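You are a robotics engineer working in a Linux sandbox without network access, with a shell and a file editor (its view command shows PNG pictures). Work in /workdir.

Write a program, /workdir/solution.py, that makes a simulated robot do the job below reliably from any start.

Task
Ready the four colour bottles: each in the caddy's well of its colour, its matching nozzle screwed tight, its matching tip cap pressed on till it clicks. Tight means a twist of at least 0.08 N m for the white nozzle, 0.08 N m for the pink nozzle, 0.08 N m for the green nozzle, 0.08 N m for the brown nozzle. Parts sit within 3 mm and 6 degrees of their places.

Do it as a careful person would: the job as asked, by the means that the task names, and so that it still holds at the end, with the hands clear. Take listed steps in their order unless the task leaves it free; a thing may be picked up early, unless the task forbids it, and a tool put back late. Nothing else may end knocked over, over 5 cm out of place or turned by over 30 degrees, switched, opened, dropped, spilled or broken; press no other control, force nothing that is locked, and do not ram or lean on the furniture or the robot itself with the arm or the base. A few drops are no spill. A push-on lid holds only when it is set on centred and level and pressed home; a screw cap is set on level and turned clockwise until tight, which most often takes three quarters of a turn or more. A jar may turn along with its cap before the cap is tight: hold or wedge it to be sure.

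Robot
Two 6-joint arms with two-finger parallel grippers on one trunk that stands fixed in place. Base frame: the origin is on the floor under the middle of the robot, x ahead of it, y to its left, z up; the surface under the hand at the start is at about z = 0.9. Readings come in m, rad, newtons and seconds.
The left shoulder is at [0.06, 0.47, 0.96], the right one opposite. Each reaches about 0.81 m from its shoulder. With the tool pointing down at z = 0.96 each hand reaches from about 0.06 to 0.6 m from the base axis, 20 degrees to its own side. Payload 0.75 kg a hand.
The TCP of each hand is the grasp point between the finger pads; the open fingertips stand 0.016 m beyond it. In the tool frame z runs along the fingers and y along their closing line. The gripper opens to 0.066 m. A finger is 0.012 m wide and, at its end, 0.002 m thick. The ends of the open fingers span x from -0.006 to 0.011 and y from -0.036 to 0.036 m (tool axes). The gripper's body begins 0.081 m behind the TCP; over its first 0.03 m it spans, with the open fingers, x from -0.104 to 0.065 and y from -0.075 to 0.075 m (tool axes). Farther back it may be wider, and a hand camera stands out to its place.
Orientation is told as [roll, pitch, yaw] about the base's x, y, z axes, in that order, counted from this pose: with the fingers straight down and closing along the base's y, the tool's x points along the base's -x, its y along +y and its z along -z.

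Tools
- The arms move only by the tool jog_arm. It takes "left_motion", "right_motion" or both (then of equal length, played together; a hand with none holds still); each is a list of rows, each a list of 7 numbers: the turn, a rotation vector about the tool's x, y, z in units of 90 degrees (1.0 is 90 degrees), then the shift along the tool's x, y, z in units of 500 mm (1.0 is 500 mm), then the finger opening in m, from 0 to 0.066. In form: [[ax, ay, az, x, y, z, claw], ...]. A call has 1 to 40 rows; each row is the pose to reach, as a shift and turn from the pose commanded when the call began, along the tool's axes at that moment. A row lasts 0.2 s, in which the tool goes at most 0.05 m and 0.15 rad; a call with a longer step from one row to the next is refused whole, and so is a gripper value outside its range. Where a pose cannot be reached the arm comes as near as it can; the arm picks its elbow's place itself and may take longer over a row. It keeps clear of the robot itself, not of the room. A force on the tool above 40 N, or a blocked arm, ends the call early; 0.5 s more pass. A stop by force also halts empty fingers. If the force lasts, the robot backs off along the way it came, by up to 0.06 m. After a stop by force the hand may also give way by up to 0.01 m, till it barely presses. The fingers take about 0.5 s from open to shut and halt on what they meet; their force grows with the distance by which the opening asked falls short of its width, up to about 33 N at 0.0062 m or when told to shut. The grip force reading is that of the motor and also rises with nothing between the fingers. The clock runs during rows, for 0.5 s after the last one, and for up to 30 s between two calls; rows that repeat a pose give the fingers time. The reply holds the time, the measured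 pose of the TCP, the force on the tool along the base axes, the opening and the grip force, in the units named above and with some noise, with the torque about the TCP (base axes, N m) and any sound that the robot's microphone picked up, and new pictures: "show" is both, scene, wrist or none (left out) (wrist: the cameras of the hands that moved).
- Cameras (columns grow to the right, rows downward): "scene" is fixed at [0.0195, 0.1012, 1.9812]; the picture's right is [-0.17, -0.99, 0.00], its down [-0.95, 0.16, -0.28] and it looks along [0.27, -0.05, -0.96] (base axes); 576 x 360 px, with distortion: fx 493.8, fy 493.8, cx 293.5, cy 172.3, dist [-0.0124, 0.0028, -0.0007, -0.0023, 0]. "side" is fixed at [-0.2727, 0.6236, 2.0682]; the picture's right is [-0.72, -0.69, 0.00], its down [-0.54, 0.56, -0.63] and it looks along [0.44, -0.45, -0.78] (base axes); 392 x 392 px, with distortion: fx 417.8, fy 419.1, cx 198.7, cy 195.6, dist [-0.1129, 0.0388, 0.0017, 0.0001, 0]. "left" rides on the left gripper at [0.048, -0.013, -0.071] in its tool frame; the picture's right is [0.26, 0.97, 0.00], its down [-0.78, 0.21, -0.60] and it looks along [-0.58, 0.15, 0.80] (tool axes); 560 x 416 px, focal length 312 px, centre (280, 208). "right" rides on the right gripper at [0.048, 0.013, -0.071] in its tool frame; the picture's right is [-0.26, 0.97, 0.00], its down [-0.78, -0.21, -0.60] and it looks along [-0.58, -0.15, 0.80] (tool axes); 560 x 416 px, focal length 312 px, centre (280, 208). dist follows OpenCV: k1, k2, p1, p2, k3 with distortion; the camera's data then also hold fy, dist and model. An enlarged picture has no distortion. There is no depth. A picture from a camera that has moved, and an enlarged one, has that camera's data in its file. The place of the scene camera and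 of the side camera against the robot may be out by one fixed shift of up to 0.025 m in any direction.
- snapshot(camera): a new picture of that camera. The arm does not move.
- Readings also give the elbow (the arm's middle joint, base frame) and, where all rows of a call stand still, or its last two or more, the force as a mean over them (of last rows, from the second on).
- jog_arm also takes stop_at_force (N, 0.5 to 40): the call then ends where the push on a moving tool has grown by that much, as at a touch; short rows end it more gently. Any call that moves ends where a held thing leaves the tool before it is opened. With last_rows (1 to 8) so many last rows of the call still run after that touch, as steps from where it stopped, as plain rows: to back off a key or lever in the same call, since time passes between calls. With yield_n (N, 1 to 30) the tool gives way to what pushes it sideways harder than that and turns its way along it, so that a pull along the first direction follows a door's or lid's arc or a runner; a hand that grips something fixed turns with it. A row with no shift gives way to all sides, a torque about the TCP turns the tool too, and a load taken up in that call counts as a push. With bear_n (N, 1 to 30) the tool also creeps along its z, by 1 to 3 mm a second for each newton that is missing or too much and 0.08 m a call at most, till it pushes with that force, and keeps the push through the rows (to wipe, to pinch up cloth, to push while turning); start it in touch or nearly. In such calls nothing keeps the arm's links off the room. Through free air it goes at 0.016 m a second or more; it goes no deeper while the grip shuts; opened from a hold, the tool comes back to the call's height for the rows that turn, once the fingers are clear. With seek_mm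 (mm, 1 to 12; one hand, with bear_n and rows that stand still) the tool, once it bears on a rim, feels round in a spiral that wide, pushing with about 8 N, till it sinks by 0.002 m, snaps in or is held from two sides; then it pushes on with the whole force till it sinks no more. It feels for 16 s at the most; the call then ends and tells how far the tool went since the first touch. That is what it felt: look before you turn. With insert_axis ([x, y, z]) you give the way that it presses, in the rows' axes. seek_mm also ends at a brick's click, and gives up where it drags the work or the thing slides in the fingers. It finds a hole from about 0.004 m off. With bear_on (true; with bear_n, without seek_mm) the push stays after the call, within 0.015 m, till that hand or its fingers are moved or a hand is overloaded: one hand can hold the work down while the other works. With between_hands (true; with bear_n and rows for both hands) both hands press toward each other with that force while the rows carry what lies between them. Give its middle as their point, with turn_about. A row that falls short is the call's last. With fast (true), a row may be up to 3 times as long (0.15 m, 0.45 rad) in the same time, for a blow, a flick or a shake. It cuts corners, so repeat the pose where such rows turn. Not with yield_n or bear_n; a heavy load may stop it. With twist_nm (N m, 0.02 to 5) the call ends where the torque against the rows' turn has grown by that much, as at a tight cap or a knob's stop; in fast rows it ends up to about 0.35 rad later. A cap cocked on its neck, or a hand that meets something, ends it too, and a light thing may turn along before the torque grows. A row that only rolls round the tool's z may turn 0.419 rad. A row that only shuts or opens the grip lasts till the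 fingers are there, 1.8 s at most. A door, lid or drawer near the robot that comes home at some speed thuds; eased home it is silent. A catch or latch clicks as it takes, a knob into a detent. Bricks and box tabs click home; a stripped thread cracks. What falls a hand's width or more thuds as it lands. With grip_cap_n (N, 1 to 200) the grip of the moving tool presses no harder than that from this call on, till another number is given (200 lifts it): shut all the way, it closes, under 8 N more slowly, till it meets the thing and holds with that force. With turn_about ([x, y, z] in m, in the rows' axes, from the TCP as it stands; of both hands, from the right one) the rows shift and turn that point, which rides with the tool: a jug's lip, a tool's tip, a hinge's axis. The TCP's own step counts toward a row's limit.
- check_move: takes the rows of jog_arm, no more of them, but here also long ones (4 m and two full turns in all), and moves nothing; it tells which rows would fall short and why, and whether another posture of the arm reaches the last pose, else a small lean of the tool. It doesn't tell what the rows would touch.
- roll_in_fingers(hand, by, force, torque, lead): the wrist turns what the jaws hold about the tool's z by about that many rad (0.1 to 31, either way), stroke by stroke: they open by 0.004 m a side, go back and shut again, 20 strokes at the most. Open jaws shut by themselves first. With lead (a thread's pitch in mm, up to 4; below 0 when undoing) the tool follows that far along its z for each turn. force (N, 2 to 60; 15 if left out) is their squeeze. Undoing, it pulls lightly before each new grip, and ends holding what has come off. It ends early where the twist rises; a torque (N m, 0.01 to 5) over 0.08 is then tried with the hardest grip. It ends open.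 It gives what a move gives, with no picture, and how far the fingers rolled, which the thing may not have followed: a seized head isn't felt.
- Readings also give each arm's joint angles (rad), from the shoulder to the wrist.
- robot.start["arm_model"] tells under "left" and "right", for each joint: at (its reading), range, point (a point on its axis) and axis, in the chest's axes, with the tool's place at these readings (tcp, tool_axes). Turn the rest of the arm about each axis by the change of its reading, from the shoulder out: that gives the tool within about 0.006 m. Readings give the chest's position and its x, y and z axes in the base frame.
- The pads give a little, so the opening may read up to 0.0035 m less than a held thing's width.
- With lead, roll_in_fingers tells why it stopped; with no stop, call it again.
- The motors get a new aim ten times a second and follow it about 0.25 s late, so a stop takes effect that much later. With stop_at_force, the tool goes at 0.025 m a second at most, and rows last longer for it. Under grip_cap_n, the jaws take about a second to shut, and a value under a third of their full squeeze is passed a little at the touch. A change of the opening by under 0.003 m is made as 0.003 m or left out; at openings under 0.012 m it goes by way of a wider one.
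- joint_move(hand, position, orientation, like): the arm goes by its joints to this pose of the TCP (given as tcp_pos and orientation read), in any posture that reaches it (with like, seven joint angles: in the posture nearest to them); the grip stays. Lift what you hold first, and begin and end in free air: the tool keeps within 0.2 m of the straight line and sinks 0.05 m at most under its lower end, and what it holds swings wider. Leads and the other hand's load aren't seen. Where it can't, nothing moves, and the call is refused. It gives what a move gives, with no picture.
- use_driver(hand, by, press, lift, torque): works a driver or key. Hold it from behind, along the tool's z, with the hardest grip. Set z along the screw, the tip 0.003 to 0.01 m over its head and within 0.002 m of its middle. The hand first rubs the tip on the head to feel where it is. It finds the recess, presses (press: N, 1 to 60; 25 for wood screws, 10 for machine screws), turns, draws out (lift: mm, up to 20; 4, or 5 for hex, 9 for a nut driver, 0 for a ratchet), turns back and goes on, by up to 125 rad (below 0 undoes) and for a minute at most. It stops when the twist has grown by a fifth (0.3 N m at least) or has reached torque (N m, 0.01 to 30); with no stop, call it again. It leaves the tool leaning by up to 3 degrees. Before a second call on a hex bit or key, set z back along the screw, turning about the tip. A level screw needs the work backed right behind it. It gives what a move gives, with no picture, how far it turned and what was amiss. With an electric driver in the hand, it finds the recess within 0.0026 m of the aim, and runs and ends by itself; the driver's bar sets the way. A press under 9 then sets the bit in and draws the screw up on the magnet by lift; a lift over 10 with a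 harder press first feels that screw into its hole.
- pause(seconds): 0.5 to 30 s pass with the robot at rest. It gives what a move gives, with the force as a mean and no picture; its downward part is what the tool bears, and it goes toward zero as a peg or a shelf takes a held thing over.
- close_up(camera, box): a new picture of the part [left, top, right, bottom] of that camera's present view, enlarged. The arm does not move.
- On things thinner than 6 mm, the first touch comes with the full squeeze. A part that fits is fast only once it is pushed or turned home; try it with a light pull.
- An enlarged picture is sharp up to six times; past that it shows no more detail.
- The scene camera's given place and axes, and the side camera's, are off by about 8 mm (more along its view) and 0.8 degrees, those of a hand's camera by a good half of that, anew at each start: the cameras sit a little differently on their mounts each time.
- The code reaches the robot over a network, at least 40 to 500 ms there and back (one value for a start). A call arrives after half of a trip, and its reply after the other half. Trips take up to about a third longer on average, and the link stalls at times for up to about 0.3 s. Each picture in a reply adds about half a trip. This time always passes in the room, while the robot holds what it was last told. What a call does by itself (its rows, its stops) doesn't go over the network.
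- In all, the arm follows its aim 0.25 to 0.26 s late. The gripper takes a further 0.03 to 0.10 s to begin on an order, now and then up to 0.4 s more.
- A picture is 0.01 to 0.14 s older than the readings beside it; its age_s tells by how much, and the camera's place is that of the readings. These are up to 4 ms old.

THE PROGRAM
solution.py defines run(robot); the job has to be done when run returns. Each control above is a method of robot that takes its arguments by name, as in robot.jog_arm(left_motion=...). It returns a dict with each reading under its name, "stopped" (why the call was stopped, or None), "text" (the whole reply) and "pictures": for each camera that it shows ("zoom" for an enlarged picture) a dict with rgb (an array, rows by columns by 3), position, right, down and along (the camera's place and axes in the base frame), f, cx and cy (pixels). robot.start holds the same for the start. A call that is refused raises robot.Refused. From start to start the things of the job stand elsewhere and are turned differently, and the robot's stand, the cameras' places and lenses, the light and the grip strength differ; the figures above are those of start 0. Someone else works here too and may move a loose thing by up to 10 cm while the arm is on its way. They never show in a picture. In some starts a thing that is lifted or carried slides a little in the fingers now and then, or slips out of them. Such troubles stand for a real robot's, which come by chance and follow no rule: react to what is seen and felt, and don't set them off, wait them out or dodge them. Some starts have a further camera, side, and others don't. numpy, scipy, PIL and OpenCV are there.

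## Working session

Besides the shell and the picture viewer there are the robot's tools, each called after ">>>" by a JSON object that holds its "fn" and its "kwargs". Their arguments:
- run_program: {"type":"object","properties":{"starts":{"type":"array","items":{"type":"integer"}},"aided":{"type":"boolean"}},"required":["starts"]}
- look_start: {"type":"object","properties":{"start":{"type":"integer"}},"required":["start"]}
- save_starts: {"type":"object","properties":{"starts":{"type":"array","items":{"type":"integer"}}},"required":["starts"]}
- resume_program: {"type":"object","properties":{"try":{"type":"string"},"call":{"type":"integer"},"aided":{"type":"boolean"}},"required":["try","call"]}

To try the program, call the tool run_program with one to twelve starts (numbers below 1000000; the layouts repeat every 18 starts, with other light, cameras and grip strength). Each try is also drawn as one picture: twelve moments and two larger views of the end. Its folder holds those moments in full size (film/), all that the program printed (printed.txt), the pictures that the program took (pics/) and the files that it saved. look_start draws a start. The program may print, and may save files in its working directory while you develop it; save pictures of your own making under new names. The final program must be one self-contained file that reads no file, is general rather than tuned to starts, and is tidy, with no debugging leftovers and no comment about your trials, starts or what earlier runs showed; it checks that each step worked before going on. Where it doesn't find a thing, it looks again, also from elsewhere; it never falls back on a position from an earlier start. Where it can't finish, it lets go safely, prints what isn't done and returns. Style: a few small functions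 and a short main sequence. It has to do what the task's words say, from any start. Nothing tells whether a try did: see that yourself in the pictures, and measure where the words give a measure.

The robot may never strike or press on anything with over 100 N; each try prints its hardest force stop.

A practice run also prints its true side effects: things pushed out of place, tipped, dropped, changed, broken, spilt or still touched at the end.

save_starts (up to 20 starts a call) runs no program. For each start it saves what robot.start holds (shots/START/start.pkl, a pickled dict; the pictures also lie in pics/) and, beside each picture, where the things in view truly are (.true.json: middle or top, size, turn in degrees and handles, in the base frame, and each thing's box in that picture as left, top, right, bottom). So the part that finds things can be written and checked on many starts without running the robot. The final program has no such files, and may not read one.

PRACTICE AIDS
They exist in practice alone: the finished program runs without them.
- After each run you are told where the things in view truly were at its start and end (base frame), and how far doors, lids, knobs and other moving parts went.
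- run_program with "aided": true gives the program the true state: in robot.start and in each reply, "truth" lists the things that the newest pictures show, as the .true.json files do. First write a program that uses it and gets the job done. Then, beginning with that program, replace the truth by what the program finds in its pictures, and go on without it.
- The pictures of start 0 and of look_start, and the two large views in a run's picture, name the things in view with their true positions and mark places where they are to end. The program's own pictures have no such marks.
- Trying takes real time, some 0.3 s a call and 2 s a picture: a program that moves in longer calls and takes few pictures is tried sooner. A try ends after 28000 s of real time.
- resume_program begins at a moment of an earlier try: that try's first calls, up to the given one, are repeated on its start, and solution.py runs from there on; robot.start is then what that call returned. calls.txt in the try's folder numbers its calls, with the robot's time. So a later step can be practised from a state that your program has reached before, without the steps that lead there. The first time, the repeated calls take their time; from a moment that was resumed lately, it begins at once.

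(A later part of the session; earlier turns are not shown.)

```bash
cd /workdir && cat src/e_maps.py src/f_scene.py
```

```text
# ---------------------------------------------------------------- maps of the table

CELL, BOARD = 0.002, 0.008
GRID = np.stack(np.meshgrid(np.arange(0.14, 0.8, CELL), np.arange(-0.8, 0.66, CELL), [0], indexing="ij"), -1)[:, :, 0]


def cells(points):
    """The indices of the map cells under these points."""
    index = np.round((np.asarray(points) - GRID[0, 0])[..., :2] / CELL).astype(int)
    return tuple(np.clip(index, 0, np.subtract(GRID.shape[:2], 1)).T)


def disc(radius):
    return cv2.getStructuringElement(cv2.MORPH_ELLIPSE, (2 * round(radius / CELL) + 1,) * 2)


def blurred(layer, radius):
    return cv2.GaussianBlur(layer, (0, 0), radius / CELL)


def overlay(views, measure, height, spread=0.0, quantile=0.5):
    """A measure of the pictures laid on the level plane at this height, as the views agree on it."""
    layers = []
    for view in views:
        pixels = view.project(GRID + UP * height)
        seen = sample(cv2.erode(view.free, np.ones((7, 7))), pixels) > 0.99
        layer = cv2.dilate(sample(measure(view.image).astype(np.float32), pixels) * seen, disc(spread))
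        layers.append(np.where(seen, layer, np.nan))
    rank = np.round((np.isfinite(layers).sum(0) - 1) * quantile - 0.01).astype(int)
    return np.nan_to_num(np.take_along_axis(np.sort(layers, 0), rank[None], 0)[0])


def edginess(image):
    return np.hypot(*np.gradient(cv2.GaussianBlur(tones(image)[..., 0], (0, 0), 1.5)))


def map_boards(views):
    """Where the blue boards lie."""
    blue = overlay(views, lambda image: likeness(image, "board"), TABLE + BOARD, quantile=0.7) > 0.4
    blue = cv2.morphologyEx(blue.astype(np.uint8), cv2.MORPH_OPEN, disc(0.006))
    boards = np.zeros_like(blue)
    for contour in cv2.findContours(blue, cv2.RETR_EXTERNAL, cv2.CHAIN_APPROX_SIMPLE)[0]:
        box = cv2.minAreaRect(contour)
        if 0.12 < min(box[1]) * CELL and max(box[1]) * CELL < 0.26:
            cv2.fillConvexPoly(boards, cv2.boxPoints(box).round().astype(np.int32), 1)
    return boards


def map_clutter(views, known):
    """Where other things stand: whatever shows edges in most views outside the known region, and all behind it."""
    busy = (overlay(views, edginess, TABLE, 0.012, 0.35) > 0.011) & ~known
    busy = cv2.morphologyEx(busy.astype(np.uint8), cv2.MORPH_OPEN, disc(0.012))
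    return np.maximum.accumulate(cv2.erode(busy, disc(0.008)), 0)


def likely_spots(views, shape, colour, boards, region):
    """The places in a region that look most like a thing of this size and colour, best first."""
    height, size = TABLE + min(shape.radius, 0.016), shape.radius
    layer = overlay(views, lambda image: likeness(image, colour), height)
    busy = np.minimum(overlay(views, edginess, height, size / 2) / 0.015, 1) * (1 - cv2.dilate(boards, disc(0.01)))
    if colour == "white":
        layer *= np.maximum(cv2.erode(boards, disc(0.004)), 0.5 * busy)
    layer, busy = blurred(layer, size * 0.6), blurred(busy, size * 0.6)
    ring = [(heading(a)[:2] * (size * 2 + 0.012) / CELL).round().astype(int) for a in np.arange(12) * 30 * DEG]
    score = layer - np.sort([np.roll(layer + 0.3 * busy, step, (0, 1)) for step in ring], 0)[7]
    score[~region] = -1
    while score.max() > 0.03:
        spot = GRID.reshape(-1, 3)[score.argmax()]
        score[norm(GRID - spot, axis=-1) < size * 2] = -1
        yield spot


# ---------------------------------------------------------------- what is where

def slab(front, back, counts):
    """Points that fill the solid between two rectangles, each (x0, x1, y0, y1, z) in mm."""
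    layers = [np.add(front, np.subtract(back, front) * t ** 1.6) for t in np.linspace(0, 1, counts[2])]
    return np.array([(x, y, z) for x0, x1, y0, y1, z in layers
                     for x in np.linspace(x0, x1, counts[0]) for y in np.linspace(y0, y1, counts[1])]) / 1000


FINGER = np.vstack([slab((-2, 7.8, 0, 2.3, 16.3), (-16, 19, 5, 25, -37), (3, 2, 8)),
                    slab((-24, 28, 6, 26, -48), (-30, 22, 7, 28, -68), (3, 2, 2))])
PALM = np.vstack([slab((-27, 24, -75, 75, -78), (-27, 24, -75, 75, -105), (4, 9, 2)),
                  slab((40, 65, -26, 26, -74), (40, 65, -26, 26, -97), (2, 4, 2)),
                  slab((-106, -70, -24, 24, -86), (-112, -40, -24, 24, -128), (4, 4, 3)),
                  slab((-30, 24, -24, 24, -125), (-35, 35, -35, 35, -230), (3, 3, 5))])
CADDY_BOX = np.array(list(itertools.product((-0.5, 0.5), (-0.5, 0.5), (-1, 0)))) * CADDY_SIZE


def bulk(arm, q, opening):
    """Points on the hand and forearm in this posture, and the room that each of them wants."""
    T, elbow, wrist = forward(arm.shoulder, q, links=True)
    hand = np.vstack([FINGER + Y * opening / 2, (FINGER + Y * opening / 2) * [1, -1, 1], PALM])
    points = np.vstack([apply(T, hand), np.linspace(wrist, elbow, 6)])
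    return apply(arm.base(arm.offsets), points), np.r_[np.minimum((FINGER_END[2] - hand[:, 2]) / 12, 0.008), [0.05] * 6]


class Part:
    """A bottle, nozzle or tip cap; its pose is None while it is not known."""

    def __init__(self, shape, colour, seat):
        self.shape, self.colour, self.seat = shape, colour, seat
        self.T, self.last_seen, self.seated, self.done = None, None, False, False
        self.turned, self.presses = 0, 0

    def __str__(self):
        return f"{self.colour} {self.shape.name}"

    @property
    def middle(self):
        return self.shape.middle(self.T)

    def expected_in(self, view):
        if self.shape is not BOTTLE:
            view.expect(self.colour)
        return view

    def lose(self):
        self.T, self.last_seen, self.seated, self.done = None, self.middle, False, False


class Scene:
    """The arms, the caddy, the parts, and maps of everything else."""

    def __init__(self, robot):
        self.arms, self.refusal = [Arm(robot, "right"), Arm(robot, "left")], robot.Refused
        self.caddy, self.parts, self.bumps = None, {}, []
        self.boards = np.zeros(GRID.shape[:2], np.uint8)
        self.clutter = np.ones(GRID.shape[:2]), np.zeros(GRID.shape[:2])
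        for colour in COLOURS:
            seat = None
            for shape in (BOTTLE, NOZZLE, CAP):
                seat = self.parts[shape, colour] = Part(shape, colour, seat)

    @property
    def front(self):
        """An x from which on there is table."""
        return GRID[self.boards > 0][:, 0].min() if self.boards.any() else self.caddy[0, 3] - 0.1

    def known(self, but=None):
        return [part for part in self.parts.values() if part.T is not None and part is not but]

    def other(self, arm):
        return self.arms[self.arms[0] is arm]

    def by_distance(self, point):
        return sorted(self.arms, key=lambda arm: norm(arm.shoulder - point))

    def floor(self, points):
        return TABLE + BOARD * self.boards[cells(points)]

    def place_of(self, part):
        """The pose at which a part is to be set down."""
        top = (apply(self.caddy, WELLS[part.colour]) if part.seat is None
               else apply(part.seat.T, UP * part.seat.shape.length))
        return pose(p=top - UP * part.shape.sunk)

    def fast(self, part):
        """The pose of a seated part when it and all below it are fast."""
        below = self.caddy[2, 3] if part.seat is None else self.fast(part.seat)[2, 3] + part.seat.shape.length
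        return pose(p=[*part.middle[:2], below - part.shape.sunk - part.shape.draw])

    def gaps(self, points, wanted, but=None):
        """The least gaps, beyond what is wanted, from these points to the clutter, table, caddy and each part."""
        side, top = (layer[cells(points)] for layer in self.clutter)
        gaps = [(np.maximum(side, points[:, 2] - top) - wanted).min(),
                (points[:, 2] + 0.0005 - self.floor(points) - wanted).min() * 4, 1]
        if self.caddy is not None:
            local = apply(inv(self.caddy), points) + UP * CADDY_SIZE[2] / 2
            gaps[2] = ((abs(local) - CADDY_SIZE / 2).max(1) - wanted).min()
        for part in self.known(but):
            near = norm(points - part.T[:3, 3], axis=1) < part.shape.length + wanted + 0.04
            gaps.append((part.shape.distance(part.T, points[near]) - wanted[near]).min() if near.any() else 1)
        return np.array(gaps)

    def crowding(self, gaps, but):
        """The cost of these gaps. Things whose bounds are only guessed or that would roll aside may be overlapped."""
        firm = np.array([False, True, True] + [part.seated or part.shape is BOTTLE for part in self.known(but)])
        if gaps[firm].min() < -0.003:
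            return np.inf
        return 6 * np.exp(-max(gaps.min(), 0) / 0.003) + np.maximum(-gaps, 0) @ np.where(firm, 3000, 700)

    def mask(self, view, part):
        """Hide in a view what stands in front of a part."""
        eye = view.T[:3, 3]
        for other in self.known(part):
            if other is not part.seat and (other.seat is part and other.seated
                                           or norm(other.middle - eye) < norm(part.middle - eye)):
                other.shape.hide(view, other.T)
        if part.shape is BOTTLE and part.seated:
            view.hide(apply(part.T, BOTTLE.pieces[0].clip(None, [1, 1, BOTTLE.sunk + 0.004])))
        return view


# ---------------------------------------------------------------- planning

BACK_OFF = 0.045


def backed(tool, by=BACK_OFF):
    return tool @ pose(p=-UP * by)


def spun(T, spin):
    return T @ pose(turn(UP * spin))


class Hold:
    """A way to hold a shape: the fingers close across its axis and lean away from it. H is its pose in the tool."""

    def __init__(self, grip, lean, roll, rank=0):
        height, self.width, depth, self.opening = grip
        self.H = inv(pose(leaning(0, lean, roll), UP * height) @ pose(p=UP * depth - FINGER_END))
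        self.lean, self.cost = lean, 0.5 * lean + 2.5 * rank


def holds(shape):
    return [Hold(grip, lean * DEG, roll, rank) for rank, grip in enumerate(shape.grips)
            for lean in range(0, 121, 15) for roll in (0, np.pi)]


def effort(scene, arm, tools, opening, part):
    """What it costs to work at these tool poses: much near things and limits, endless where it cannot be done."""
    postures = [arm.reach(T) for T in tools]
    slack = min(map(arm.leeway, postures))
    if slack < 0.04:
        return np.inf
    gaps = np.min([scene.gaps(*bulk(arm, q, opening), part) for q in postures[:2]], 0)
    bumps = sum(norm(between(tools[0], bump) * [1, 1, 1, 7, 7, 7]) < 0.6 for bump in scene.bumps)
    return scene.crowding(gaps, part) + 2 * np.exp(-slack / 0.15) + 0.15 * abs(postures[0][3]) + 15 * bumps


def best_way(scene, arm, part, T, hold):
    """The cheapest tool pose at which the arm has the part, at pose T, in this hold; and its cost."""
    tools = [spun(T, spin) @ inv(hold.H) for spin in np.arange(0, 360, 15) * DEG]
    ways = [(effort(scene, arm, [G, backed(G), shifted(G, UP * (part.shape.sunk + 0.015))], hold.opening, part), G)
            for G in tools if G[2, 2] < 0.1]
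    return min(ways, key=lambda way: way[0], default=(np.inf, None))


def costs(scene, part, T, choices):
    """The cost of each (arm, hold) that works for the part at pose T."""
    ways = {(arm, hold): best_way(scene, arm, part, T, hold)[0] + hold.cost for arm, hold in choices}
    return {choice: cost for choice, cost in ways.items() if cost < np.inf}


def best_move(start, end):
    return min(((start[choice] + end[choice], choice) for choice in start if choice in end),
               key=lambda move: move[0], default=(np.inf, None))


def free_spots(scene, part):
    """Level places with much room around them, for both arms and near the part."""
    spots = GRID[::10, ::10].reshape(-1, 3) + UP * TABLE
    spots = spots[(spots[:, 0] > scene.front + 0.02) & (abs(spots[:, 1]) < 0.55) & (spots[:, 0] < 0.55)]
    ring = np.array([heading(a) for a in np.arange(8) * 45 * DEG]) * (part.shape.length / 4 + 0.015)
    spots = [p + UP * (scene.floor(p) - TABLE) for p in spots if np.ptp(scene.floor(p + ring)) == 0]
    rooms = [scene.gaps(p + UP * np.array([[0.02], [0.1]]), np.zeros(2), part).min() for p in spots]
    chosen = []
    for span in (lambda p: max(norm(p - arm.shoulder) for arm in scene.arms), lambda p: norm(p - part.middle) / 2):
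        ranked = sorted((span(p) - 1.5 * min(room, 0.07), k) for k, (p, room) in enumerate(zip(spots, rooms))
                        if room > part.shape.radius + 0.02)
        count = len(chosen) + 3
        for _, k in ranked:
            if len(chosen) < count and all(norm(spots[k] - p) > 0.05 for p in chosen):
                chosen.append(spots[k])
    return chosen


def plan(scene, part):
    """The next move for a part: the arm, the hold, and a resting pose if it cannot go straight to its place."""
    choices = list(itertools.product(scene.arms, holds(part.shape)))
    start, end = costs(scene, part, part.T, choices), costs(scene, part, scene.place_of(part), choices)
    cost, choice = best_move(start, end)
    best, spots = (cost, choice, None), free_spots(scene, part) if cost > 7 else []
    for tilt in part.shape.tilts[:1 if part.shape is BOTTLE else 2]:
        for spot, azimuth in itertools.product(spots, np.arange(0, 360, 45 if tilt else 360) * DEG):
            if best[0] > 12 or not tilt:
                rest = part.shape.resting(spot, tilt, azimuth)
                cost, choice = best_move(start, costs(scene, part, rest, start))
                if cost + 3 < best[0]:
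                    cost += 2 + best_move(costs(scene, part, rest, end), end)[0]
                    best = min(best, (cost, choice, rest), key=lambda move: move[0])
    if best[1] is None:
        raise Trouble(f"there is no way to move the {part}")
    return *best[1], best[2]


def route(arm, start, end, height):
    """Postures from start to end, by the joints, with the shoulder raising the tool to this height on the way."""
    def raised(q):
        p = arm.tool_at(q)[:3, 3]
        most = np.eye(6)[1] * max(height - p[2], 0) / max(norm((p - arm.shoulder)[:2]), 0.2)
        return next((r for r in np.linspace(q - most, q, 12) if leeway(r) >= min(leeway(q), 0.12)), q)

    corners, path = [start, raised(start), raised(end), end], []
    for a, b in zip(corners, corners[1:]):
        count = int(norm((b - a) * [0.55, 0.55, 0.45, 0.3, 0.33, 0.27]) / 0.032 + 0.99)
        path += [*np.linspace(a, b, count + 1)[1:], b] if count else []
    return path or [end]


def travel(scene, arm, goal, opening=None):
    """Take the hand, and what it holds, to a pose by the lowest route that stays clear of everything."""
    if norm(scene.other(arm).tool[:3, 3] - scene.other(arm).home[:3, 3]) > 0.05 and goal is not arm.home:
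        travel(scene, scene.other(arm), scene.other(arm).home)
    start, end, routes = arm.posture, arm.reach(goal), []
    if arm.leeway(end) < 0:
        raise Trouble(f"the {arm.side} arm cannot reach {goal[:3, 3].round(3)}")
    arm.opening, arm.trim = arm.opening if opening is None else opening, np.zeros(3)

    def spare(q):
        points, wanted = bulk(arm, q, max(arm.width, arm.opening))
        if arm.held:
            load = apply(arm.tool_at(q) @ arm.hold.H, arm.held.shape.points[::4])
            points, wanted = np.vstack([points, load]), np.r_[wanted, np.zeros(len(load))]
        along = min(norm(arm.tool_at(q)[:3, 3] - T[:3, 3]) for T in (arm.tool, goal))
        return scene.gaps(points, wanted + min(along / 4, 0.025), arm.held)

    enough = np.minimum(spare(start), spare(end)).clip(None, 0) - 0.002
    for height in (0, 0.98, 1.04, 1.1, 1.16, 1.22, 1.28, 1.34):
        path = route(arm, start, end, height)
        routes.append((min((spare(q) - enough).min() for q in path), path))
        if routes[-1][0] > 0:
            break
    arm.follow([arm.tool_at(q) for q in max(routes, key=lambda entry: entry[0])[1]])
    if norm(between(arm.tool, goal)[3:]) > 0.03:
        arm.swing(arm.home)
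        raise Trouble(f"the {arm.side} arm did not get to {goal[:3, 3].round(3)}")
```

```bash
cd /workdir && cat src/g_calib.py; cat src/z_main.py; cat dev/head.py dev/m1.py
```

```text
# ---------------------------------------------------------------- calibration

def aim(scene, arm, eye, target):
    """Bring a hand's camera, with the fingers open, to look at the target from about this place."""
    inward = unit((arm.shoulder - eye) * [1, 1, 0]) + UP / 3
    for step in np.arange(0, 0.3, 0.02):
        for T in arm.vantages(eye + inward * step, target):
            if scene.gaps(*bulk(arm, arm.reach(T), OPEN)).min() > 0.005:
                return travel(scene, arm, T, OPEN)
    raise Trouble(f"the {arm.side} hand cannot look at {np.round(target, 2)}")


def measure_mount(scene, arm):
    """Find the camera's true place on the hand from pictures of the fingers at two openings."""
    fits = []
    for shift in (0, 0.08, 0.16):
        travel(scene, arm, shifted(arm.home, (X + UP / 2) * shift))
        shots = []
        for opening in (0.036, OPEN):
            arm.grip(opening, show="wrist")
            shots.append((View(arm.reply["pictures"][arm.side], np.eye(4)), arm.width))
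        fits.append(fit_mount(arm.listed_mount, shots[::-1]))
        if fits[-1][1] > 0.85:
            break
    arm.mount = arm.fingers_mount = max(fits, key=lambda fit: fit[1])[0]


def adjust(arms, traces, caddy):
    """Fit the joint offsets, the mounts and the caddy's place to all edges seen.

    Returns the caddy's pose and how far (pixels) each trace still misses.
    """
    def unpack(x):
        return ([a.offsets + x[3 + 17 * k:14 + 17 * k] for k, a in enumerate(arms)],
                [nudged(a.mount, x[14 + 17 * k:20 + 17 * k]) for k, a in enumerate(arms)],
                nudged(caddy, np.r_[0, 0, x[:3], 0]))

    def misses(x):
        offsets, mounts, place = unpack(x)
        sides = [arms.index(t.view.arm) for t in traces]
        return [t.misses(place, arms[k].corrected(t.view.reading, t.view.joints, offsets[k]) @ mounts[k])
                for t, k in zip(traces, sides)]

    def residuals(x):
        drift = [between(a.fingers_mount, m) * np.repeat([3000, 15000], 3) for a, m in zip(arms, unpack(x)[1])]
        loose = [o * [120, 240, 240, 40, 40, 40, 500, 500, 1000, 1000, 1000] for o in unpack(x)[0]]
        return np.concatenate(misses(x) + drift + loose + [x[:3] * 20])

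    x = least_squares(residuals, np.zeros(3 + 17 * len(arms)), x_scale=0.01, max_nfev=6).x
    (offsets, mounts, place), errors = unpack(x), [np.sqrt(np.mean(m ** 2)) for m in misses(x)]
    for arm, o, m in zip(arms, offsets, mounts):
        arm.offsets, arm.mount = o, m
    return place, errors


def find_caddy(scene):
    """Look for the caddy over the whole middle of the table, from one side after the other."""
    for x, y, arm in ((0.3, -0.1, 0), (0.3, 0.1, 1), (0.36, -0.2, 0), (0.36, 0.2, 1), (0.22, -0.02, 0)):
        aim(scene, scene.arms[arm], np.array([x, y, 1.3]), [x + 0.08, y / 3, TABLE])
        view = scene.arms[arm].look()
        trace, scene.caddy = trace_caddy(view, search_caddy(view, (0.4, y / 3), 0.24, np.arange(0, 360, 6) * DEG))
        if trace:
            return
    raise Trouble("the caddy was not found")


def caddy_traces(scene, arm):
    """Look at the caddy with the wrist in many postures, and give the edges seen each time."""
    for off, tilt, roll, height in ((-10, 10, 0, 0.22), (25, 20, 0, 0.26), (-35, 25, 60, 0.25), (20, 30, 140, 0.22),
                                    (-20, 45, 150, 0.26), (10, 20, -70, 0.28), (-25, 30, -130, 0.26)):
        target = scene.caddy[:3, 3] - 0.03 * arm.sign * Y
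        R = leaning(azimuth_of(target - arm.shoulder) + arm.sign * off * DEG, tilt * DEG, arm.sign * roll * DEG)
        ray = R @ arm.mount[:3, :3] @ unit([0, -0.22, 1])
        T = pose(R, target + ray * height / ray[2] - R @ arm.mount[:3, 3])
        poses = [shifted(T, step * unit((arm.shoulder - T[:3, 3]) * [1, 1, 0])) for step in np.arange(0, 0.3, 0.01)]
        for T in [T for T in poses if arm.leeway(arm.reach(T)) > 0.08 and T[0, 3] < target[0]][:1]:
            travel(scene, arm, T)
            view, yaws = arm.look(), azimuth_of(scene.caddy[:3, 0]) + np.arange(-9, 10, 3) * DEG
            trace = trace_caddy(view, search_caddy(view, scene.caddy[:3, 3], 0.07, yaws))[0]
            if trace:
                yield trace


def calibrate(scene):
    """Work out where the tools and cameras truly are, relative to the caddy."""
    for arm in scene.arms:
        measure_mount(scene, arm)
    for _ in range(3):
        find_caddy(scene)
        traces, errors = [], [np.inf]
        for trace in itertools.chain(*(caddy_traces(scene, arm) for arm in scene.arms)):
            traces.append(trace)
            scene.caddy, errors = adjust(scene.arms, traces, scene.caddy)
        views = [[t.view for t in traces if t.view.arm is arm] for arm in scene.arms]
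        if max(errors) < 2.5 and min(map(len, views)) > 3:
            for arm, own in zip(scene.arms, views):
                arm.gains = grey_gains(own)
            return
        for arm in scene.arms:
            arm.offsets, arm.mount = np.zeros(11), arm.fingers_mount
    raise Trouble("the views of the caddy do not agree")


# ---------------------------------------------------------------- finding the parts

SURVEY = dict(right=[(0.25, 0.08, 0.33, -0.02), (0.26, 0.25, 0.35, 0.2), (0.44, 0.2, 0.5, 0.16),
                     (0.5, 0.34, 0.55, 0.32), (0.55, 0.47, 0.58, 0.47), (0.5, 0.62, 0.54, 0.62),
                     (0.3, 0.6, 0.36, 0.58), (0.33, 0.42, 0.38, 0.4)],
              left=[(0.25, 0.08, 0.33, 0), (0.42, 0.16, 0.48, 0.14), (0.5, 0.36, 0.5, 0.34),
                    (0.25, 0.44, 0.38, 0.38), (0.22, 0.25, 0.38, 0.25)])


def survey(scene, shift=0.0):
    """Take pictures of the whole table; each entry of SURVEY is where a camera stands and where it looks."""
    views = []
    for arm in scene.arms:
        for x, y, to_x, to_y in SURVEY[arm.side]:
            aim(scene, arm, np.array([x - shift, (shift - y) * arm.sign, 1.31]), [to_x, -to_y * arm.sign, TABLE])
            views.append(arm.look())
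            views[-1].hide(apply(scene.caddy, CADDY_BOX))
    return views


def look_at(scene, shape, spot):
    """Bring the nearest hand's camera close to a spot; returns that arm."""
    arm = scene.by_distance(spot)[0]
    aim(scene, arm, spot + UP * (0.27 + shape.length / 3) + unit((arm.shoulder - spot) * [1, 1, 0]) * 0.12, spot)
    return arm


def inspect(scene, sought, spot):
    """Look closely at a spot; if the part sought, or another of its shape, is there, note its pose."""
    shape, spot = sought.shape, spot * [1, 1, 0] + UP * scene.floor(spot)
    around = spot + UP * shape.length / 2 + np.r_[np.eye(3), -np.eye(3)] * (shape.length / 2 + 0.02)
    view = sought.expected_in(look_at(scene, shape, spot).zoom(around))
    T, share = fit_askew(shape, view, recognise_resting(shape, view, spot, shape.radius + 0.008))
    part = scene.parts.get((shape, colour_of(shape, view, T)))
    if share > 0.63 and part and part.T is None:
        ray, sunk = shape.middle(T) - view.T[:3, 3], scene.floor(shape.middle(T)) - shape.foot(T)
        part.T = shifted(T, ray / ray[2] * sunk) if abs(sunk) < 0.005 else T


def search(scene, views, part, count=5):
    """Inspect the places that look most like a part in these views, until it is found."""
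    for view, other in itertools.product(views, scene.known()):
        other.shape.hide(view, other.T)
    near = np.min([norm(GRID - arm.shoulder * [1, 1, 0], axis=-1) for arm in scene.arms], 0) < 0.68
    spots = likely_spots(views, part.shape, part.colour, scene.boards, near & (GRID[..., 0] > scene.front - 0.07))
    for spot in itertools.islice(spots, count):
        if part.T is None:
            inspect(scene, part, spot)


def take_stock(scene):
    """Map the boards, find the parts, and mark whatever else stands about as to be kept clear of."""
    views = survey(scene)
    scene.boards = map_boards(views)
    for shape, colour in itertools.product((BOTTLE, NOZZLE, CAP), COLOURS[::-1]):
        search(scene, views, scene.parts[shape, colour])
    for view, part in itertools.product(views, scene.known()):
        part.shape.hide(view, part.T)
    from_caddy = norm(np.maximum(abs(apply(inv(scene.caddy), GRID)) - CADDY_SIZE / 2, 0)[..., :2], axis=-1)
    clutter = map_clutter(views, (cv2.dilate(scene.boards, disc(0.02)) > 0) | (from_caddy < 0.015)
                          | (GRID[..., 0] < scene.front + 0.05))
    outside, inside = (cv2.distanceTransform(mask, cv2.DIST_L2, 5) * CELL for mask in (1 - clutter, clutter))
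    scene.clutter = outside - inside, TABLE + np.clip(1.5 * (from_caddy - 0.02), 0, 0.28)


def find(scene, part):
    """Make sure that a part's pose is known, looking again if it was lost."""
    if part.T is None and part.last_seen is not None:
        inspect(scene, part, part.last_seen)
        if part.T is None:
            search(scene, [scene.by_distance(part.last_seen)[0].look()], part, 2)
    for shift in (0, 0.05):
        if part.T is None:
            search(scene, survey(scene, shift), part)
    if part.T is None:
        raise Trouble(f"the {part} was not found")


def observe(scene, arm, part, slack=RESTING):
    """Correct a part's pose from an enlarged picture; False if it is not seen where it should be."""
    view = part.expected_in(scene.mask(arm.zoom(apply(part.T, part.shape.points)), part))
    fit = fit_near(part.shape, view, part.T, slack)
    T, share = fit if part.seated else fit_askew(part.shape, view, fit)
    if share > 0.6:
        part.T = T
    return share > 0.6


def check_hold(arm):
    """See how the held part sits in the fingers."""
    part, axes = arm.held, arm.tool[:3, :3]
    part.T = arm.tool @ arm.hold.H
    if not arm.gripping:
        raise Trouble(f"the {part} slipped out of the fingers")
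    view = part.expected_in(arm.zoom(apply(part.T, part.shape.points)))
    fit = fit_near(part.shape, view, part.T, GRIPPED, axes)
    if fit[1] < 0.9:
        pivot = pose(axes, part.middle if part.shape is CAP else arm.tool[:3, 3] + axes[:, 2] * 0.01)
        poses = [pivot @ pose(turn(Y * a)) @ inv(pivot) @ part.T for a in np.arange(-60, 61, 6) * DEG]
        other = recognise(part.shape, view, poses, 0.012, GRIPPED, axes, axes.T[::2])
        fit = other if other[1] > fit[1] + 0.05 else fit
    if fit[1] > 0.55:
        part.T, arm.hold.H = fit[0], inv(arm.tool) @ fit[0]


def run(robot):
    scene = Scene(robot)
    if attempt(scene, calibrate, tries=2) and attempt(scene, take_stock, tries=2):
        for shape, step in ((BOTTLE, seat), (NOZZLE, ready_nozzle), (CAP, ready_cap)):
            for part in (scene.parts[shape, colour] for colour in COLOURS[::-1]):
                if part.seat is None or part.seat.done or part.seat.turned > THREAD:
                    part.done = attempt(scene, step, part)
    attempt(scene, park)
    undone = [str(part) for part in scene.parts.values() if not part.done]
    print("Not done: " + ", ".join(undone) if undone else "All four bottles are ready.")


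import builtins, pickle, time, os, sys, traceback, functools
np.set_printoptions(precision=3, suppress=True, linewidth=220)
D = dict(n=0, calls=0, t=0., truth={}, depth=0, scene=None, draw=True)
def log(*a):
    with open('log.txt', 'a') as f: builtins.print('%4d %5.0f' % (D['calls'], D['t']), '  ' * D['depth'], *a, file=f)
def extra(r):
    return ' | '.join(l for l in r['text'].split('\n') if not l.startswith(('left_', 'right_', 'chest', 't:', 'left joints', 'right joints', 'left joint', 'right joint')))
class Spy:
    def __init__(s, robot):
        s.robot, s.start, s.Refused = robot, dict(robot.start), robot.Refused; s.note(robot.start); D['extra'] = 0
        if 'left' not in robot.start.get('pictures', {}) or 'right' not in robot.start['pictures']:
            s.start['pictures'] = {side: robot.snapshot(camera=side)['pictures'][side] for side in ('left', 'right')}; D['extra'] = 2
    def note(s, r):
        D['t'] = r.get('t', D['t'])
        for t in r.get('truth', []):
            n = t['name'].replace('squeeze ', ''); o = D['truth'].get(n); D['truth'][n] = t
            held = D['scene'] and any(str(a.held) == n for a in D['scene'].arms)
            if o and not held and n != D.get('cur') and norm(np.subtract(o['centre'], t['centre'])) > .006: log('## MOVED', n, o['centre'], '->', t['centre'], 'tilt', t.get('tilt'))
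    def __getattr__(s, name):
        def call(**k):
            r = getattr(s.robot, name)(**k); D['calls'] += 1; s.note(r)
            if r['stopped'] or 'heard' in r['text']: log('!!', name, r['stopped'], extra(r)[:250])
            return r
        return call
def mm(v): return np.round(np.asarray(v) * 1e3, 1)
def tru(part):
    t = D['truth'].get(str(part))
    return '' if t is None or part.T is None else 'est-truth %s z%.4f tilt %s/%.0f' % (mm(part.middle - t['centre']), t['centre'][2], t['tilt'], angle(part.T[:3, 2], UP) / DEG)
def draw(view, items, name):
    im = np.clip(view.image, 0, 255).astype(np.uint8)[..., ::-1].copy()
    im[view.free < 1] = im[view.free < 1] // 4 * 3 + np.array([60, 0, 0], np.uint8)
    for shape, T in items:
        for q in np.clip(shape.outline(view, T)[1], -9, 2000): cv2.circle(im, (int(q[0] * 4) - 2, int(q[1] * 4) - 2), 4, (0, 255, 255), -1, cv2.LINE_AA, 2)
    cv2.imwrite('d%04d_%s.jpg' % (D['calls'], name), im[::-1, ::-1])
def pack(v): return dict(rgb=np.clip(v.image, 0, 255).astype(np.uint8), f=v.f, cx=v.centre[0], cy=v.centre[1], T=v.T, free=v.free.astype(np.uint8))
def wrap(name, before=None, after=None):
    f = globals()[name]
    def g(*a, **k):
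        c = before(*a, **k) if before else None
        D['depth'] += 1
        try: r = f(*a, **k)
        finally: D['depth'] -= 1
        if after: after(r, c, *a, **k)
        return r
    globals()[name] = g
def _fit(r, c, shape, view, T, *a, **k): D['fit'] = (shape, view, T, r, a)
def _rec(r, c, shape, view, poses, *a, **k):
    if len(a) > 1 and r[1] > c[3][1] + .05: D['fit'] = c[:3] + (r, c[4]); log('(searched)')
def _ask(r, c, shape, view, fit):
    D['fit'] = c[:3] + (r, c[4])
    if r is not fit: log('(askew %.2f)' % fit[1])
def fitlog(tag, part=None):
    shape, view, T, (T2, q), a = D['fit']; draw(view, [(shape, T2)], tag.replace(' ', '_'))
    pickle.dump((shape.name, pack(view), T, T2, q, a), open('f%04d.pkl' % D['calls'], 'wb'))
    log(tag, 'share %.2f' % q, 'moved', mm(shape.middle(T2) - shape.middle(T)), '%.1fdeg' % (angle(T[:3, 2], T2[:3, 2]) / DEG), tru(part) if part else '')
def st(arm, tag):
    log(tag, arm.side, 'p', mm(arm.tool[:3, 3]), 'F', np.array(arm.reply[arm.side + '_wrist_force']), 'M', np.array(arm.reply[arm.side + '_ft_torque']), 'w %.1f' % (arm.width * 1e3))
wrap('fit_near', after=_fit); wrap('recognise', lambda *a, **k: D.get('fit'), _rec); wrap('fit_askew', lambda *a: D['fit'], _ask)
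wrap('recognise_resting', after=lambda r, c, shape, view, spot, span: D.update(fit=(shape, view, shape.resting(spot, 0, 0), r, ())))
wrap('inspect', after=lambda r, c, sc, p, spot: fitlog('inspect %s %s' % (p.shape.name, colour_of(p.shape, D['fit'][1], D['fit'][3][0])), sc.parts.get((p.shape, colour_of(p.shape, D['fit'][1], D['fit'][3][0])))))
wrap('observe', after=lambda r, c, sc, arm, part, *a: fitlog('observe %s' % part, part))
wrap('check_hold', after=lambda r, c, arm: fitlog('hold %s' % arm.held, arm.held))
wrap('adjust', after=lambda r, c, *a: D.update(cal=np.round(r[1], 1)))
wrap('fit_mount', after=lambda r, c, *a: log('mount %.2f' % r[1]))
wrap('calibrate', after=lambda r, c, sc: log('calibrated', D['cal'], sc.caddy[:3, 3], D['truth'].get('colour caddy', {}).get('centre'), [a.gains for a in sc.arms]))
wrap('plan', after=lambda r, c, sc, part: log('plan', part, r[0].side, 'lean %.0f' % (r[1].lean / DEG), 'roll', int(r[1].H[1, 1] < 0) , None if r[2] is None else r[2][:3, 2:].T.ravel()))
wrap('lower', after=lambda r, c, arm, *a: st(arm, 'lowered %.1f off %s' % (r * 1e3, mm(between(arm.goal, arm.tool)[3:]))))
wrap('close_in', after=lambda r, c, arm, tool: st(arm, 'closed in %s' % mm(between(tool, arm.tool)[3:])))
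wrap('longest_stroke', after=lambda r, c, *a: log('stroke', r[0].side, 'lean %.0f' % (r[1].lean / DEG), round((r[2][0] - r[2][-1]) / DEG)))
wrap('stroke', after=lambda r, c, arm, tools, push: st(arm, 'stroke %s/%d %s' % (r[0], len(tools) - 1, r[1])))
wrap('press', after=lambda r, c, arm, *a: st(arm, 'pressed %s' % r))
_follow = Arm.follow
def follow(self, path, push=np.zeros(3), **o):
    _follow(self, path, push, **o)
    if norm(push) and (len(path) > 2 or not push[0] and not push[1]): st(self, 'push %s off %s %s' % (push.round(0), mm(between(path[-1], self.tool)[3:]), (between(path[-1], self.tool)[:3] / DEG).round(1)))
Arm.follow = follow
_settle, _send = Arm.settle, Arm.send
def settle(self, goal, *a, **k):
    D['trail'] = []; D['goal'] = goal
    try: _settle(self, goal, *a, **k)
    finally: trail, D['goal'] = D['trail'], None
    with open('settle.txt', 'a') as f: builtins.print(D['calls'], self.side, *['%.1f,%.1f,%.1f' % tuple(t) for t in trail], '| trim', mm(self.trim), file=f)
def send(self, aims, **o):
    _send(self, aims, **o)
    if D.get('goal') is not None: D['trail'].append(mm(between(D['goal'], self.tool)[3:]))
Arm.settle, Arm.send = settle, send
def save(scene, name):
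    pickle.dump((scene.caddy, scene.boards, scene.clutter, None, {str(p): {k: v for k, v in p.__dict__.items() if k not in ('shape', 'seat')} for p in scene.parts.values()},
                 [{k: v for k, v in a.__dict__.items() if k in ('mount', 'offsets', 'biases', 'aim', 'opening', 'lead', 'fingers_mount', 'goal', 'trim', 'gains')} for a in scene.arms], D['calls']), open(name, 'wb'))
def restore(scene, name):
    scene.caddy, scene.boards, scene.clutter, _, P, A, D['calls'] = pickle.load(open(name, 'rb'))
    D['calls'] += D['extra']
    for p in scene.parts.values(): p.__dict__.update(P[str(p)])
    for a, d in zip(scene.arms, A): a.__dict__.update(d); a.read(a.robot.start)
def mark(scene, tag=''):
    save(scene, 's%04d.pkl' % D['calls']); log('== saved', tag)
def print(*a): log('PRINT', *a)
_attempt = attempt
def attempt(scene, step, *things, **k):
    D['scene'], D['cur'] = scene, things and str(things[0])
    ok = _attempt(scene, step, *things, **k)
    if things: things[0].done = ok
    mark(scene, '%s %s %s' % (step.__name__, D['cur'] or '', ok)); return ok
_run = run
def run(robot):
    try:
        try: _run(Spy(robot))
        except Exception: log(traceback.format_exc()); sys.stdout.write('CRASH at %d\n' % D['calls'])
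        sc = D['scene']
        cv2.imwrite('clutter.png', np.dstack([sc.boards * 255, (sc.clutter[0] <= 0) * (sc.clutter[1] - .8) * 600, sc.boards * 0]).astype(np.uint8)[::-1, ::-1])
        sys.stdout.write('undone: %s\n' % [str(p) for p in sc.parts.values() if not p.done])
    except Exception as e: sys.stdout.write('DEV %r\n' % e)
```

```bash
cd /workdir && cat src/h_job.py
```

```text
# ---------------------------------------------------------------- moving a part

FEELING = np.array([(0, 0), (2, 0), (-2, 0), (0, 0), (0, 2), (0, -2), (4, 0), (-4, 0)]) / 1000


def close_in(arm, tool):
    """Move straight along the fingers to a pose, having settled short of it."""
    way = unit(tool[:3, 2] - UP / 2)
    arm.settle(backed(tool, 0.03), way, 0.003, 2)
    arm.settle(backed(tool, 0.013), way, 0.001, 3)
    arm.glide(tool, 0.004)


def let_go(arm):
    """Stop pushing, open the fingers and draw them back."""
    arm.follow([arm.tool])
    arm.grip(min(max(arm.hold.opening, arm.width + 0.005), OPEN))
    arm.held = None
    arm.glide(backed(arm.tool))
    arm.hold = None


def pick(scene, arm, part, hold):
    """Take a part, after a last look at it, and lift it."""
    planned, tool = part.T, best_way(scene, arm, part, part.T, hold)[1]
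    travel(scene, arm, backed(tool), hold.opening)
    if not observe(scene, arm, part):
        part.lose()
        raise Trouble(f"the {part} is no longer where it was")
    arm.hold, arm.heard = copy.copy(hold), ""
    close_in(arm, part.T @ inv(planned) @ tool)
    arm.grip(0)
    if abs(arm.width + 0.001 - hold.width) > 0.003:
        part.lose()
        raise Trouble(f"the fingers missed the {part}")
    arm.held, part.seated, part.turned = part, False, 0
    arm.glide(shifted(arm.tool, UP * 0.03), 0.01)
    check_hold(arm)


def hover(scene, arm, goal, height):
    """Carry the held part to a height above the goal, and see how it then sits in the fingers."""
    for _ in range(2):
        tool = best_way(scene, arm, arm.held, goal, arm.hold)[1]
        if tool is None:
            raise Trouble(f"the {arm.held} cannot be set down as it is held")
        travel(scene, arm, shifted(tool, UP * height))
        check_hold(arm)
        if angle(arm.held.T[:3, 2], goal[:3, 2]) < 7 * DEG:
            return


def poise(arm, goal, height, *settling):
    """Bring the held part to rest at a height above the goal; returns the tool pose that has it at the goal."""
    R = turn(np.cross((arm.goal @ arm.hold.H)[:3, 2], goal[:3, 2])) @ arm.goal[:3, :3]
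    tool = pose(R, goal[:3, 3] - R @ arm.hold.H[:3, 3])
    arm.settle(shifted(tool, UP * height), -UP, *settling)
    arm.held.T = arm.tool @ arm.hold.H
    return tool


def lower(arm, goal, sunk):
    """Lower the held part to the goal, with no push till it is past the rim; returns how far above it it stays."""
    tool = poise(arm, goal, sunk + 0.004)
    arm.glide(shifted(tool, UP * max(sunk - 0.009, 0)), 0.003)
    if arm.tool[2, 3] < arm.goal[2, 3] + 0.0055:
        for force in (0, 4, 8):
            if arm.tool[2, 3] > tool[2, 3] + 0.0012:
                arm.glide(shifted(tool, -UP * 0.001), 0.004, push=-UP * force)
    arm.held.T = arm.tool @ arm.hold.H
    return arm.held.T[2, 3] - goal[2, 3]


def set_down(scene, arm, rest):
    """Set the held part down on the table."""
    hover(scene, arm, rest, 0.02)
    poise(arm, rest, 0.012, 0.003)
    lower(arm, rest, 0)
    arm.held.T = rest
    let_go(arm)


def set_in(scene, arm):
    """Set the held part into its place and keep hold of it; if it meets a rim, try a little to each side."""
    part, sunk = arm.held, arm.held.shape.sunk
    guess = part.seat and scene.fast(part.seat)
    for farther, aside in FEELING:
        hover(scene, arm, scene.place_of(part), sunk + 0.018)
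        poise(arm, scene.place_of(part), sunk + 0.011, 0.003)
        if part.seat:
            part.seat.T = guess
            observe(scene, arm, part.seat, SEATED)
        sight = unit((part.middle - (arm.tool @ arm.mount)[:3, 3]) * [1, 1, 0])
        if lower(arm, shifted(scene.place_of(part), farther * sight + aside * np.cross(UP, sight)), sunk) < 0.004:
            part.T, part.seated = scene.place_of(part), True
            return
        arm.glide(shifted(arm.tool, UP * 0.015))
    raise Trouble(f"the {part} does not go into its place")


def bring(scene, part):
    """Take a part to its place, by way of the table if need be; returns the arm that has it there."""
    for _ in range(4):
        find(scene, part)
        arm, hold, rest = plan(scene, part)
        pick(scene, arm, part, hold)
        if rest is None:
            set_in(scene, arm)
            return arm
        set_down(scene, arm, rest)
    raise Trouble(f"the {part} cannot be brought to its place")


def sits(scene, arm, part):
    """Whether a part is seen upright in its place; None if it is not seen at all."""
    place = part.T = scene.place_of(part)
    if not observe(scene, arm, part, RESTING if part.shape is CAP else ASKEW):
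        return None
    off, upright = part.middle - part.shape.middle(place), angle(part.T[:3, 2], UP) < 9 * DEG
    return part.turned > 90 * DEG or bool(norm(off[:2]) < 0.005 and -0.008 < off[2] < 0.004 and upright)


def confirm(scene, arm, part):
    """See, if need be also from above, that a part that has been let go sits in its place."""
    verdict = sits(scene, arm, part) or sits(scene, look_at(scene, part.shape, part.middle), part)
    if verdict is None:
        part.lose()
    if not verdict:
        part.seated = False
        raise Trouble(f"the {part} does not sit in its place")


def seat(scene, part):
    """Bring a part to its place, let go of it, and see that it stays there."""
    arm = bring(scene, part)
    let_go(arm)
    confirm(scene, arm, part)


# ---------------------------------------------------------------- screwing and pressing

THREAD, TIGHT = 540 * DEG, 0.08


def longest_stroke(scene, part):
    """The arm and the hold that turn a nozzle farthest in one go, and the spins that it passes, clockwise."""
    strokes = []
    for arm, hold in itertools.product(scene.arms, [hold for hold in holds(NOZZLE) if hold.lean < 0.8]):
        spins, run, last = -np.arange(70) * 7.9 * DEG, [], None
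        for spin in spins:
            tool = spun(scene.fast(part), spin) @ inv(hold.H)
            tools = [tool, backed(tool), shifted(backed(tool), UP * 0.008)]
            cost, q = effort(scene, arm, tools, hold.opening, part), arm.reach(tool)
            run = [] if cost > 4 else (run[-18:] if run and abs(q - last).max() < 0.35 else []) + [(spin, cost)]
            last = q
            if len(run) > 2:
                worth = len(run) - 18 * hold.lean - 2.5 * np.mean([cost for spin, cost in run])
                strokes.append((worth, arm, hold, np.array([spin for spin, cost in run])))
    if not strokes:
        raise Trouble(f"the {part} cannot be turned from any side")
    return max(strokes, key=lambda stroke: stroke[0])[1:]


def stroke(arm, tools, push):
    """Grip, push, turn through the tool poses and open; returns the last one reached and whether the twist rose."""
    miss = tools[0][:3, 3] - arm.tool[:3, 3]
    if norm(miss) > 0.002:
        arm.follow([shifted(tools[0], miss)])
    arm.grip(0)
    if abs(arm.width + 0.001 - arm.hold.width) > 0.003:
        raise Trouble("the fingers missed the nozzle")
    arm.follow(tools[:1] * 2, push)
    try:
        arm.follow(tools + tools[-1:], push, twist_nm=TIGHT * 1.25)
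    except Stopped as stop:
        if "torque grew" not in str(stop):
            raise
    reached, tight = np.argmin([norm(between(arm.tool, T)[:3]) for T in tools]), bool(arm.reply["stopped"])
    arm.follow([arm.tool] * 2)
    arm.grip(arm.hold.opening)
    return reached, tight


def screw(scene, part):
    """Turn a nozzle clockwise till it is tight, pressing the bottle into its well so that it cannot turn along."""
    arm, hold, spins = longest_stroke(scene, part)

    def tool(spin, turned):
        rise = 0.002 + NOZZLE.draw * max(1 - turned / THREAD, 0)
        return spun(shifted(scene.fast(part), UP * rise), spin) @ inv(hold.H)

    travel(scene, arm, backed(tool(spins[0], part.turned)), hold.opening)
    observe(scene, arm, part)
    arm.hold, limit, stops = hold, max(part.turned, THREAD) + 450 * DEG, 0
    close_in(arm, tool(spins[0], part.turned))
    while stops < (2 if part.turned > 0.9 * THREAD else 4) and part.turned < limit:
        push = (scene.caddy[:3, 0] / 5 - UP) * np.interp(part.turned / THREAD, (0.6, 1, 1.6), (15, 19, 25))
        reached, tight = stroke(arm, [tool(spin, part.turned + spins[0] - spin) for spin in spins], push)
        part.turned, stops = part.turned + spins[0] - spins[reached], (stops * (reached < 4) + 1) * tight
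        arm.follow([tool(spin, part.turned) for spin in spins[reached::-1]])
    let_go(arm)
    part.T = scene.fast(part)
    drawn = observe(scene, arm, part) and part.T[2, 3] < scene.fast(part)[2, 3] + NOZZLE.draw / 2
    if stops < 2 or not (drawn or part.turned > 0.9 * THREAD):
        raise Trouble(f"the {part} is not tight yet")


def press(arm, slip):
    """Push straight down, harder and harder, till a click is heard or the hand sinks by slip."""
    tool = arm.tool
    for force in (9, 14, 17, 20, 23, 27, 32):
        if "snap" not in arm.heard and arm.tool[2, 3] > tool[2, 3] - slip:
            arm.follow([tool] * 3, -UP * force)
    arm.follow([arm.tool] * 2)
    return "snap" in arm.heard


def press_top(scene, part):
    """Press on a cap with a level face of the shut fingers, which keeps it from tilting, till it clicks."""
    faces = [Hold((CAP.length + 0.0064, 0, 0.008, 0.03), 78 * DEG, 0), Hold((CAP.length, 0, 0, 0.03), 0, 0, 0.5),
             Hold((CAP.length + 0.0076, 0, 0.009, 0.03), 71 * DEG, np.pi, 1)]
    ways = costs(scene, part, scene.fast(part), itertools.product(scene.arms, faces))
    if not ways:
        raise Trouble(f"the {part} cannot be pressed")
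    arm, hold = sorted(ways, key=ways.get)[part.presses % len(ways)]
    tool, before = best_way(scene, arm, part, scene.fast(part), hold)[1], CAP.middle(scene.fast(part))
    travel(scene, arm, shifted(tool, UP * 0.022), hold.opening)
    observe(scene, arm, part)
    tool = shifted(tool, part.middle - before)
    arm.grip(0)
    arm.hold, arm.heard, part.presses = hold, "", part.presses + 1
    arm.settle(shifted(tool, UP * 0.014), -UP, 0.003)
    arm.settle(shifted(tool, UP * 0.006), -UP)
    arm.glide(shifted(tool, -UP * 0.002), 0.003)
    clicked = press(arm, 0.008)
    arm.glide(shifted(arm.tool, UP * 0.02))
    let_go(arm)
    if not clicked:
        confirm(scene, arm, part)
        raise Trouble(f"the {part} did not click")


# ---------------------------------------------------------------- the job

def ready_nozzle(scene, part):
    if part.seated:
        confirm(scene, scene.by_distance(part.middle)[0], part)
    else:
        seat(scene, part)
    screw(scene, part)


def ready_cap(scene, part):
    if not part.seated:
        arm = bring(scene, part)
        clicked = press(arm, 0.004)
        part.seated = clicked or bool(sits(scene, arm, part))
        if not part.seated:
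            raise Trouble(f"the {part} is not on the nozzle's tip")
        let_go(arm)
        if clicked:
            return
    press_top(scene, part)


def put_aside(scene, arm):
    """Set the held part down on a free spot, in whatever way suits the hold."""
    part = arm.held
    arm.glide(shifted(arm.tool, UP * 0.03))
    check_hold(arm)
    rests = [part.shape.resting(spot, tilt, azimuth * DEG) for spot in free_spots(scene, part)
             for tilt in part.shape.tilts[:2] for azimuth in range(0, 360, 45 if tilt else 360)]
    if not rests:
        raise Trouble(f"there is no room for the {part}")
    set_down(scene, arm, min(rests, key=lambda T: best_way(scene, arm, part, T, arm.hold)[0] + 3 * angle(T[:3, 2], UP)))


def recover(scene):
    """After a mishap: put down what is still held, note what was dropped, and free the hands."""
    for arm in scene.arms:
        part = arm.held
        if part and not part.seated:
            try:
                arm.grip(0)
                if arm.gripping:
                    put_aside(scene, arm)
            except Trouble as trouble:
                print(trouble)
            part.lose()
        if arm.hold:
            let_go(arm)


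def attempt(scene, step, *things, tries=7):
    """Do a step, recovering and trying again after a mishap; tells whether it worked."""
    for _ in range(tries):
        try:
            recover(scene)
            step(scene, *things)
            return True
        except (Trouble, scene.refusal) as trouble:
            print(trouble)
            if "force" in str(trouble):
                scene.bumps += [arm.tool for arm in scene.arms]
    return False


def park(scene):
    for arm in scene.arms:
        travel(scene, arm, arm.home, OPEN)
```

```bash
cd /workdir && ls runs | tail -20; cat dev/an23.py; echo ------; cat dev/an24.py; echo ------; cat dev/an25.py; cat lg.sh
```

```text
045_start9
046_start13
046_start4
047_start4
048_start4
049_start4
050_start4
051_start4
052_start1
052_start10
052_start11
052_start12
052_start14
052_start15
052_start16
052_start2
052_start3
052_start5
052_start6
052_start7
import sys; sys.path.insert(0,'/workdir/dev')
from an18 import *
import os
def pic(f):
    p=json.load(open(f[:-4]+'.json')); p['rgb']=cv2.imread(f)[...,::-1].astype(np.float32); return p
def recal(run):
    n=int(sorted(glob.glob(f'runs/{run}/s0*.pkl'))[0][-8:-4]); sc=scene_at(run,n)
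    shots=[l.split()[0] for l in open(f'runs/{run}/calls.txt') if 'snapshot' in l and int(l.split()[0])<=n]
    files=[f for f in sorted(glob.glob(f'runs/{run}/pics/*.png')) if 7<int(os.path.basename(f)[:3])][:len(shots)]
    traces=[]
    for f in files:
        arm=sc.arms['left' in f]; p=pic(f); arm.joints=inverse(arm.shoulder,arm.tool_of(p)); arm.width=.066; arm.gains=1.
        v=arm.view(p); v.file=f; v.p=p; t=trace_caddy(v,sc.caddy)[0]
        if t: traces.append(t)
    return sc,traces[1:] if len(traces)==len(files) else traces
if __name__=='__main__':
    sc,tr=recal(sys.argv[1])
    keep=[(a.offsets,a.mount) for a in sc.arms]
    def fit(ts):
        for a,(o,m) in zip(sc.arms,keep): a.offsets,a.mount=o,m
        c=sc.caddy
        for _ in range(2): c,e=adjust(sc.arms,ts,c)
        return c,np.round(e,1)
    print([(t.view.file[-13:-4],len(t.points),t.shown,t.view.p['age_s']) for t in tr]); print(fit(tr)[1])
    for k in range(7,len(tr)):
        c,e=fit(tr[:k]+tr[k+1:]); print(k,e,np.degrees(sc.arms[1].offsets[:8]).round(1))
    c,e=fit(tr)
    for t in tr:
        a=t.view.arm; cam=a.corrected(t.view.reading,t.view.joints,a.offsets)@a.mount
        x=least_squares(lambda x:t.misses(c,nudged(cam,x)),np.zeros(6),x_scale=.01).x
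        print(t.view.file[-13:-4],np.degrees(t.view.joints).round(),np.degrees(x[:3]).round(2),(x[3:]*1e3).round(1),np.sqrt(np.mean(t.misses(c,nudged(cam,x))**2)).round(2))
    ims=[]
    for t in tr[7:]:
        im=bgr(t.view.image); a=t.view.arm; cam=a.corrected(t.view.reading,t.view.joints,a.offsets)@a.mount
        for q in t.view.project(apply(c,t.points),cam): cv2.circle(im,(int(q[0]*4)-2,int(q[1]*4)-2),3,(0,255,255),-1,cv2.LINE_AA,2)
        ims.append(im)
    mont(ims,'v/m.png',3,480)
------
import sys; sys.path.insert(0,'/workdir/dev')
from an23 import *
sc,tr=recal(sys.argv[1]); arm=sc.arms[int(sys.argv[2])]; ts=[t for t in tr if t.view.arm is arm]
def model(x,v,parts):
    o=x[:11]; q=v.joints
    s=sag(arm.shoulder,q); d=o.copy()
    if 'flex' in parts: d[:6]+=s*x[17:23]
    return arm.corrected(v.reading,q,d)@nudged(arm.fingers_mount,x[11:17])
def run(parts,wb=(500,1000),wm=(3000,15000)):
    def res(x):
        c=nudged(sc.caddy,np.r_[0,0,x[23:26],0]); out=[]
        for t in ts:
            f0=t.view.f; t.view.f=f0*(1+x[26]*('f' in parts)); out.append(t.misses(c,model(x,t.view,parts))); t.view.f=f0
        return np.concatenate(out+[x[:11]*np.r_[120,240,240,40,40,40,[wb[0]]*2,[wb[1]]*3],x[11:17]*np.repeat(wm,3),x[17:23]*3,x[23:26]*20,x[26:]])
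    r=least_squares(res,np.zeros(27),x_scale=.01); x=r.x; n=sum(len(t.points) for t in ts)
    print(parts,wb,wm,'rms %.2f'%np.sqrt(np.mean(r.fun[:n]**2)),'prior %.0f'%(r.fun[n:]**2).sum(),np.degrees(x[:8]).round(1),(x[8:11]*1e3).round(1),'mount',np.degrees(x[11:14]).round(2),(x[14:17]*1e3).round(1),'flex',x[17:23].round(2),'f',x[26].round(4))
run(()); run((),(50,100)); run((),wm=(300,1500)); run(('flex',)); run(('f',)); run(('flex','f'),(50,100),(300,1500))
print('mount vs listed',np.degrees(between(arm.listed_mount,arm.fingers_mount)[:3]),between(arm.listed_mount,arm.fingers_mount)[3:]*1e3)
------
import sys; sys.path.insert(0,'/workdir/dev')
from an23 import *
run=sys.argv[1]; sc,tr=recal(run); arm=sc.arms[1]
P=[pic(f'runs/{run}/pics/{n}_left.png') for n in ('006','007','042','045')]
print([p['age_s'] for p in P])
ims=[]
for p,w in zip(P,(.036,.066,.066,.066)):
    v=View(p,np.eye(4)); im=bgr(p['rgb']*1.6)
    for q in v.project(finger_edges(w)[0],arm.fingers_mount): cv2.circle(im,(int(q[0]*4)-2,int(q[1]*4)-2),4,(0,255,255),-1,cv2.LINE_AA,2)
    ims.append(im)
mont(ims,'v/m.png',2)
for a,b in ((1,0),(2,0),(3,0)):
    m,s=fit_mount(arm.listed_mount,[(View(P[a],np.eye(4)),.066),(View(P[b],np.eye(4)),.036)]); d=between(arm.listed_mount,m); print(s,np.degrees(d[:3]),d[3:]*1e3)
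#!/bin/bash
# lg.sh run : only the unusual lines of a log
grep -v "torque grew\|heard: snap" runs/$1/log.txt | awk '/PRINT|!!|##|Trace|Error|False/ && !/stroke/ {print; next} /share 0\.[0-6]/ && !/inspect/ {print}' | cut -c1-${2:-170}
```

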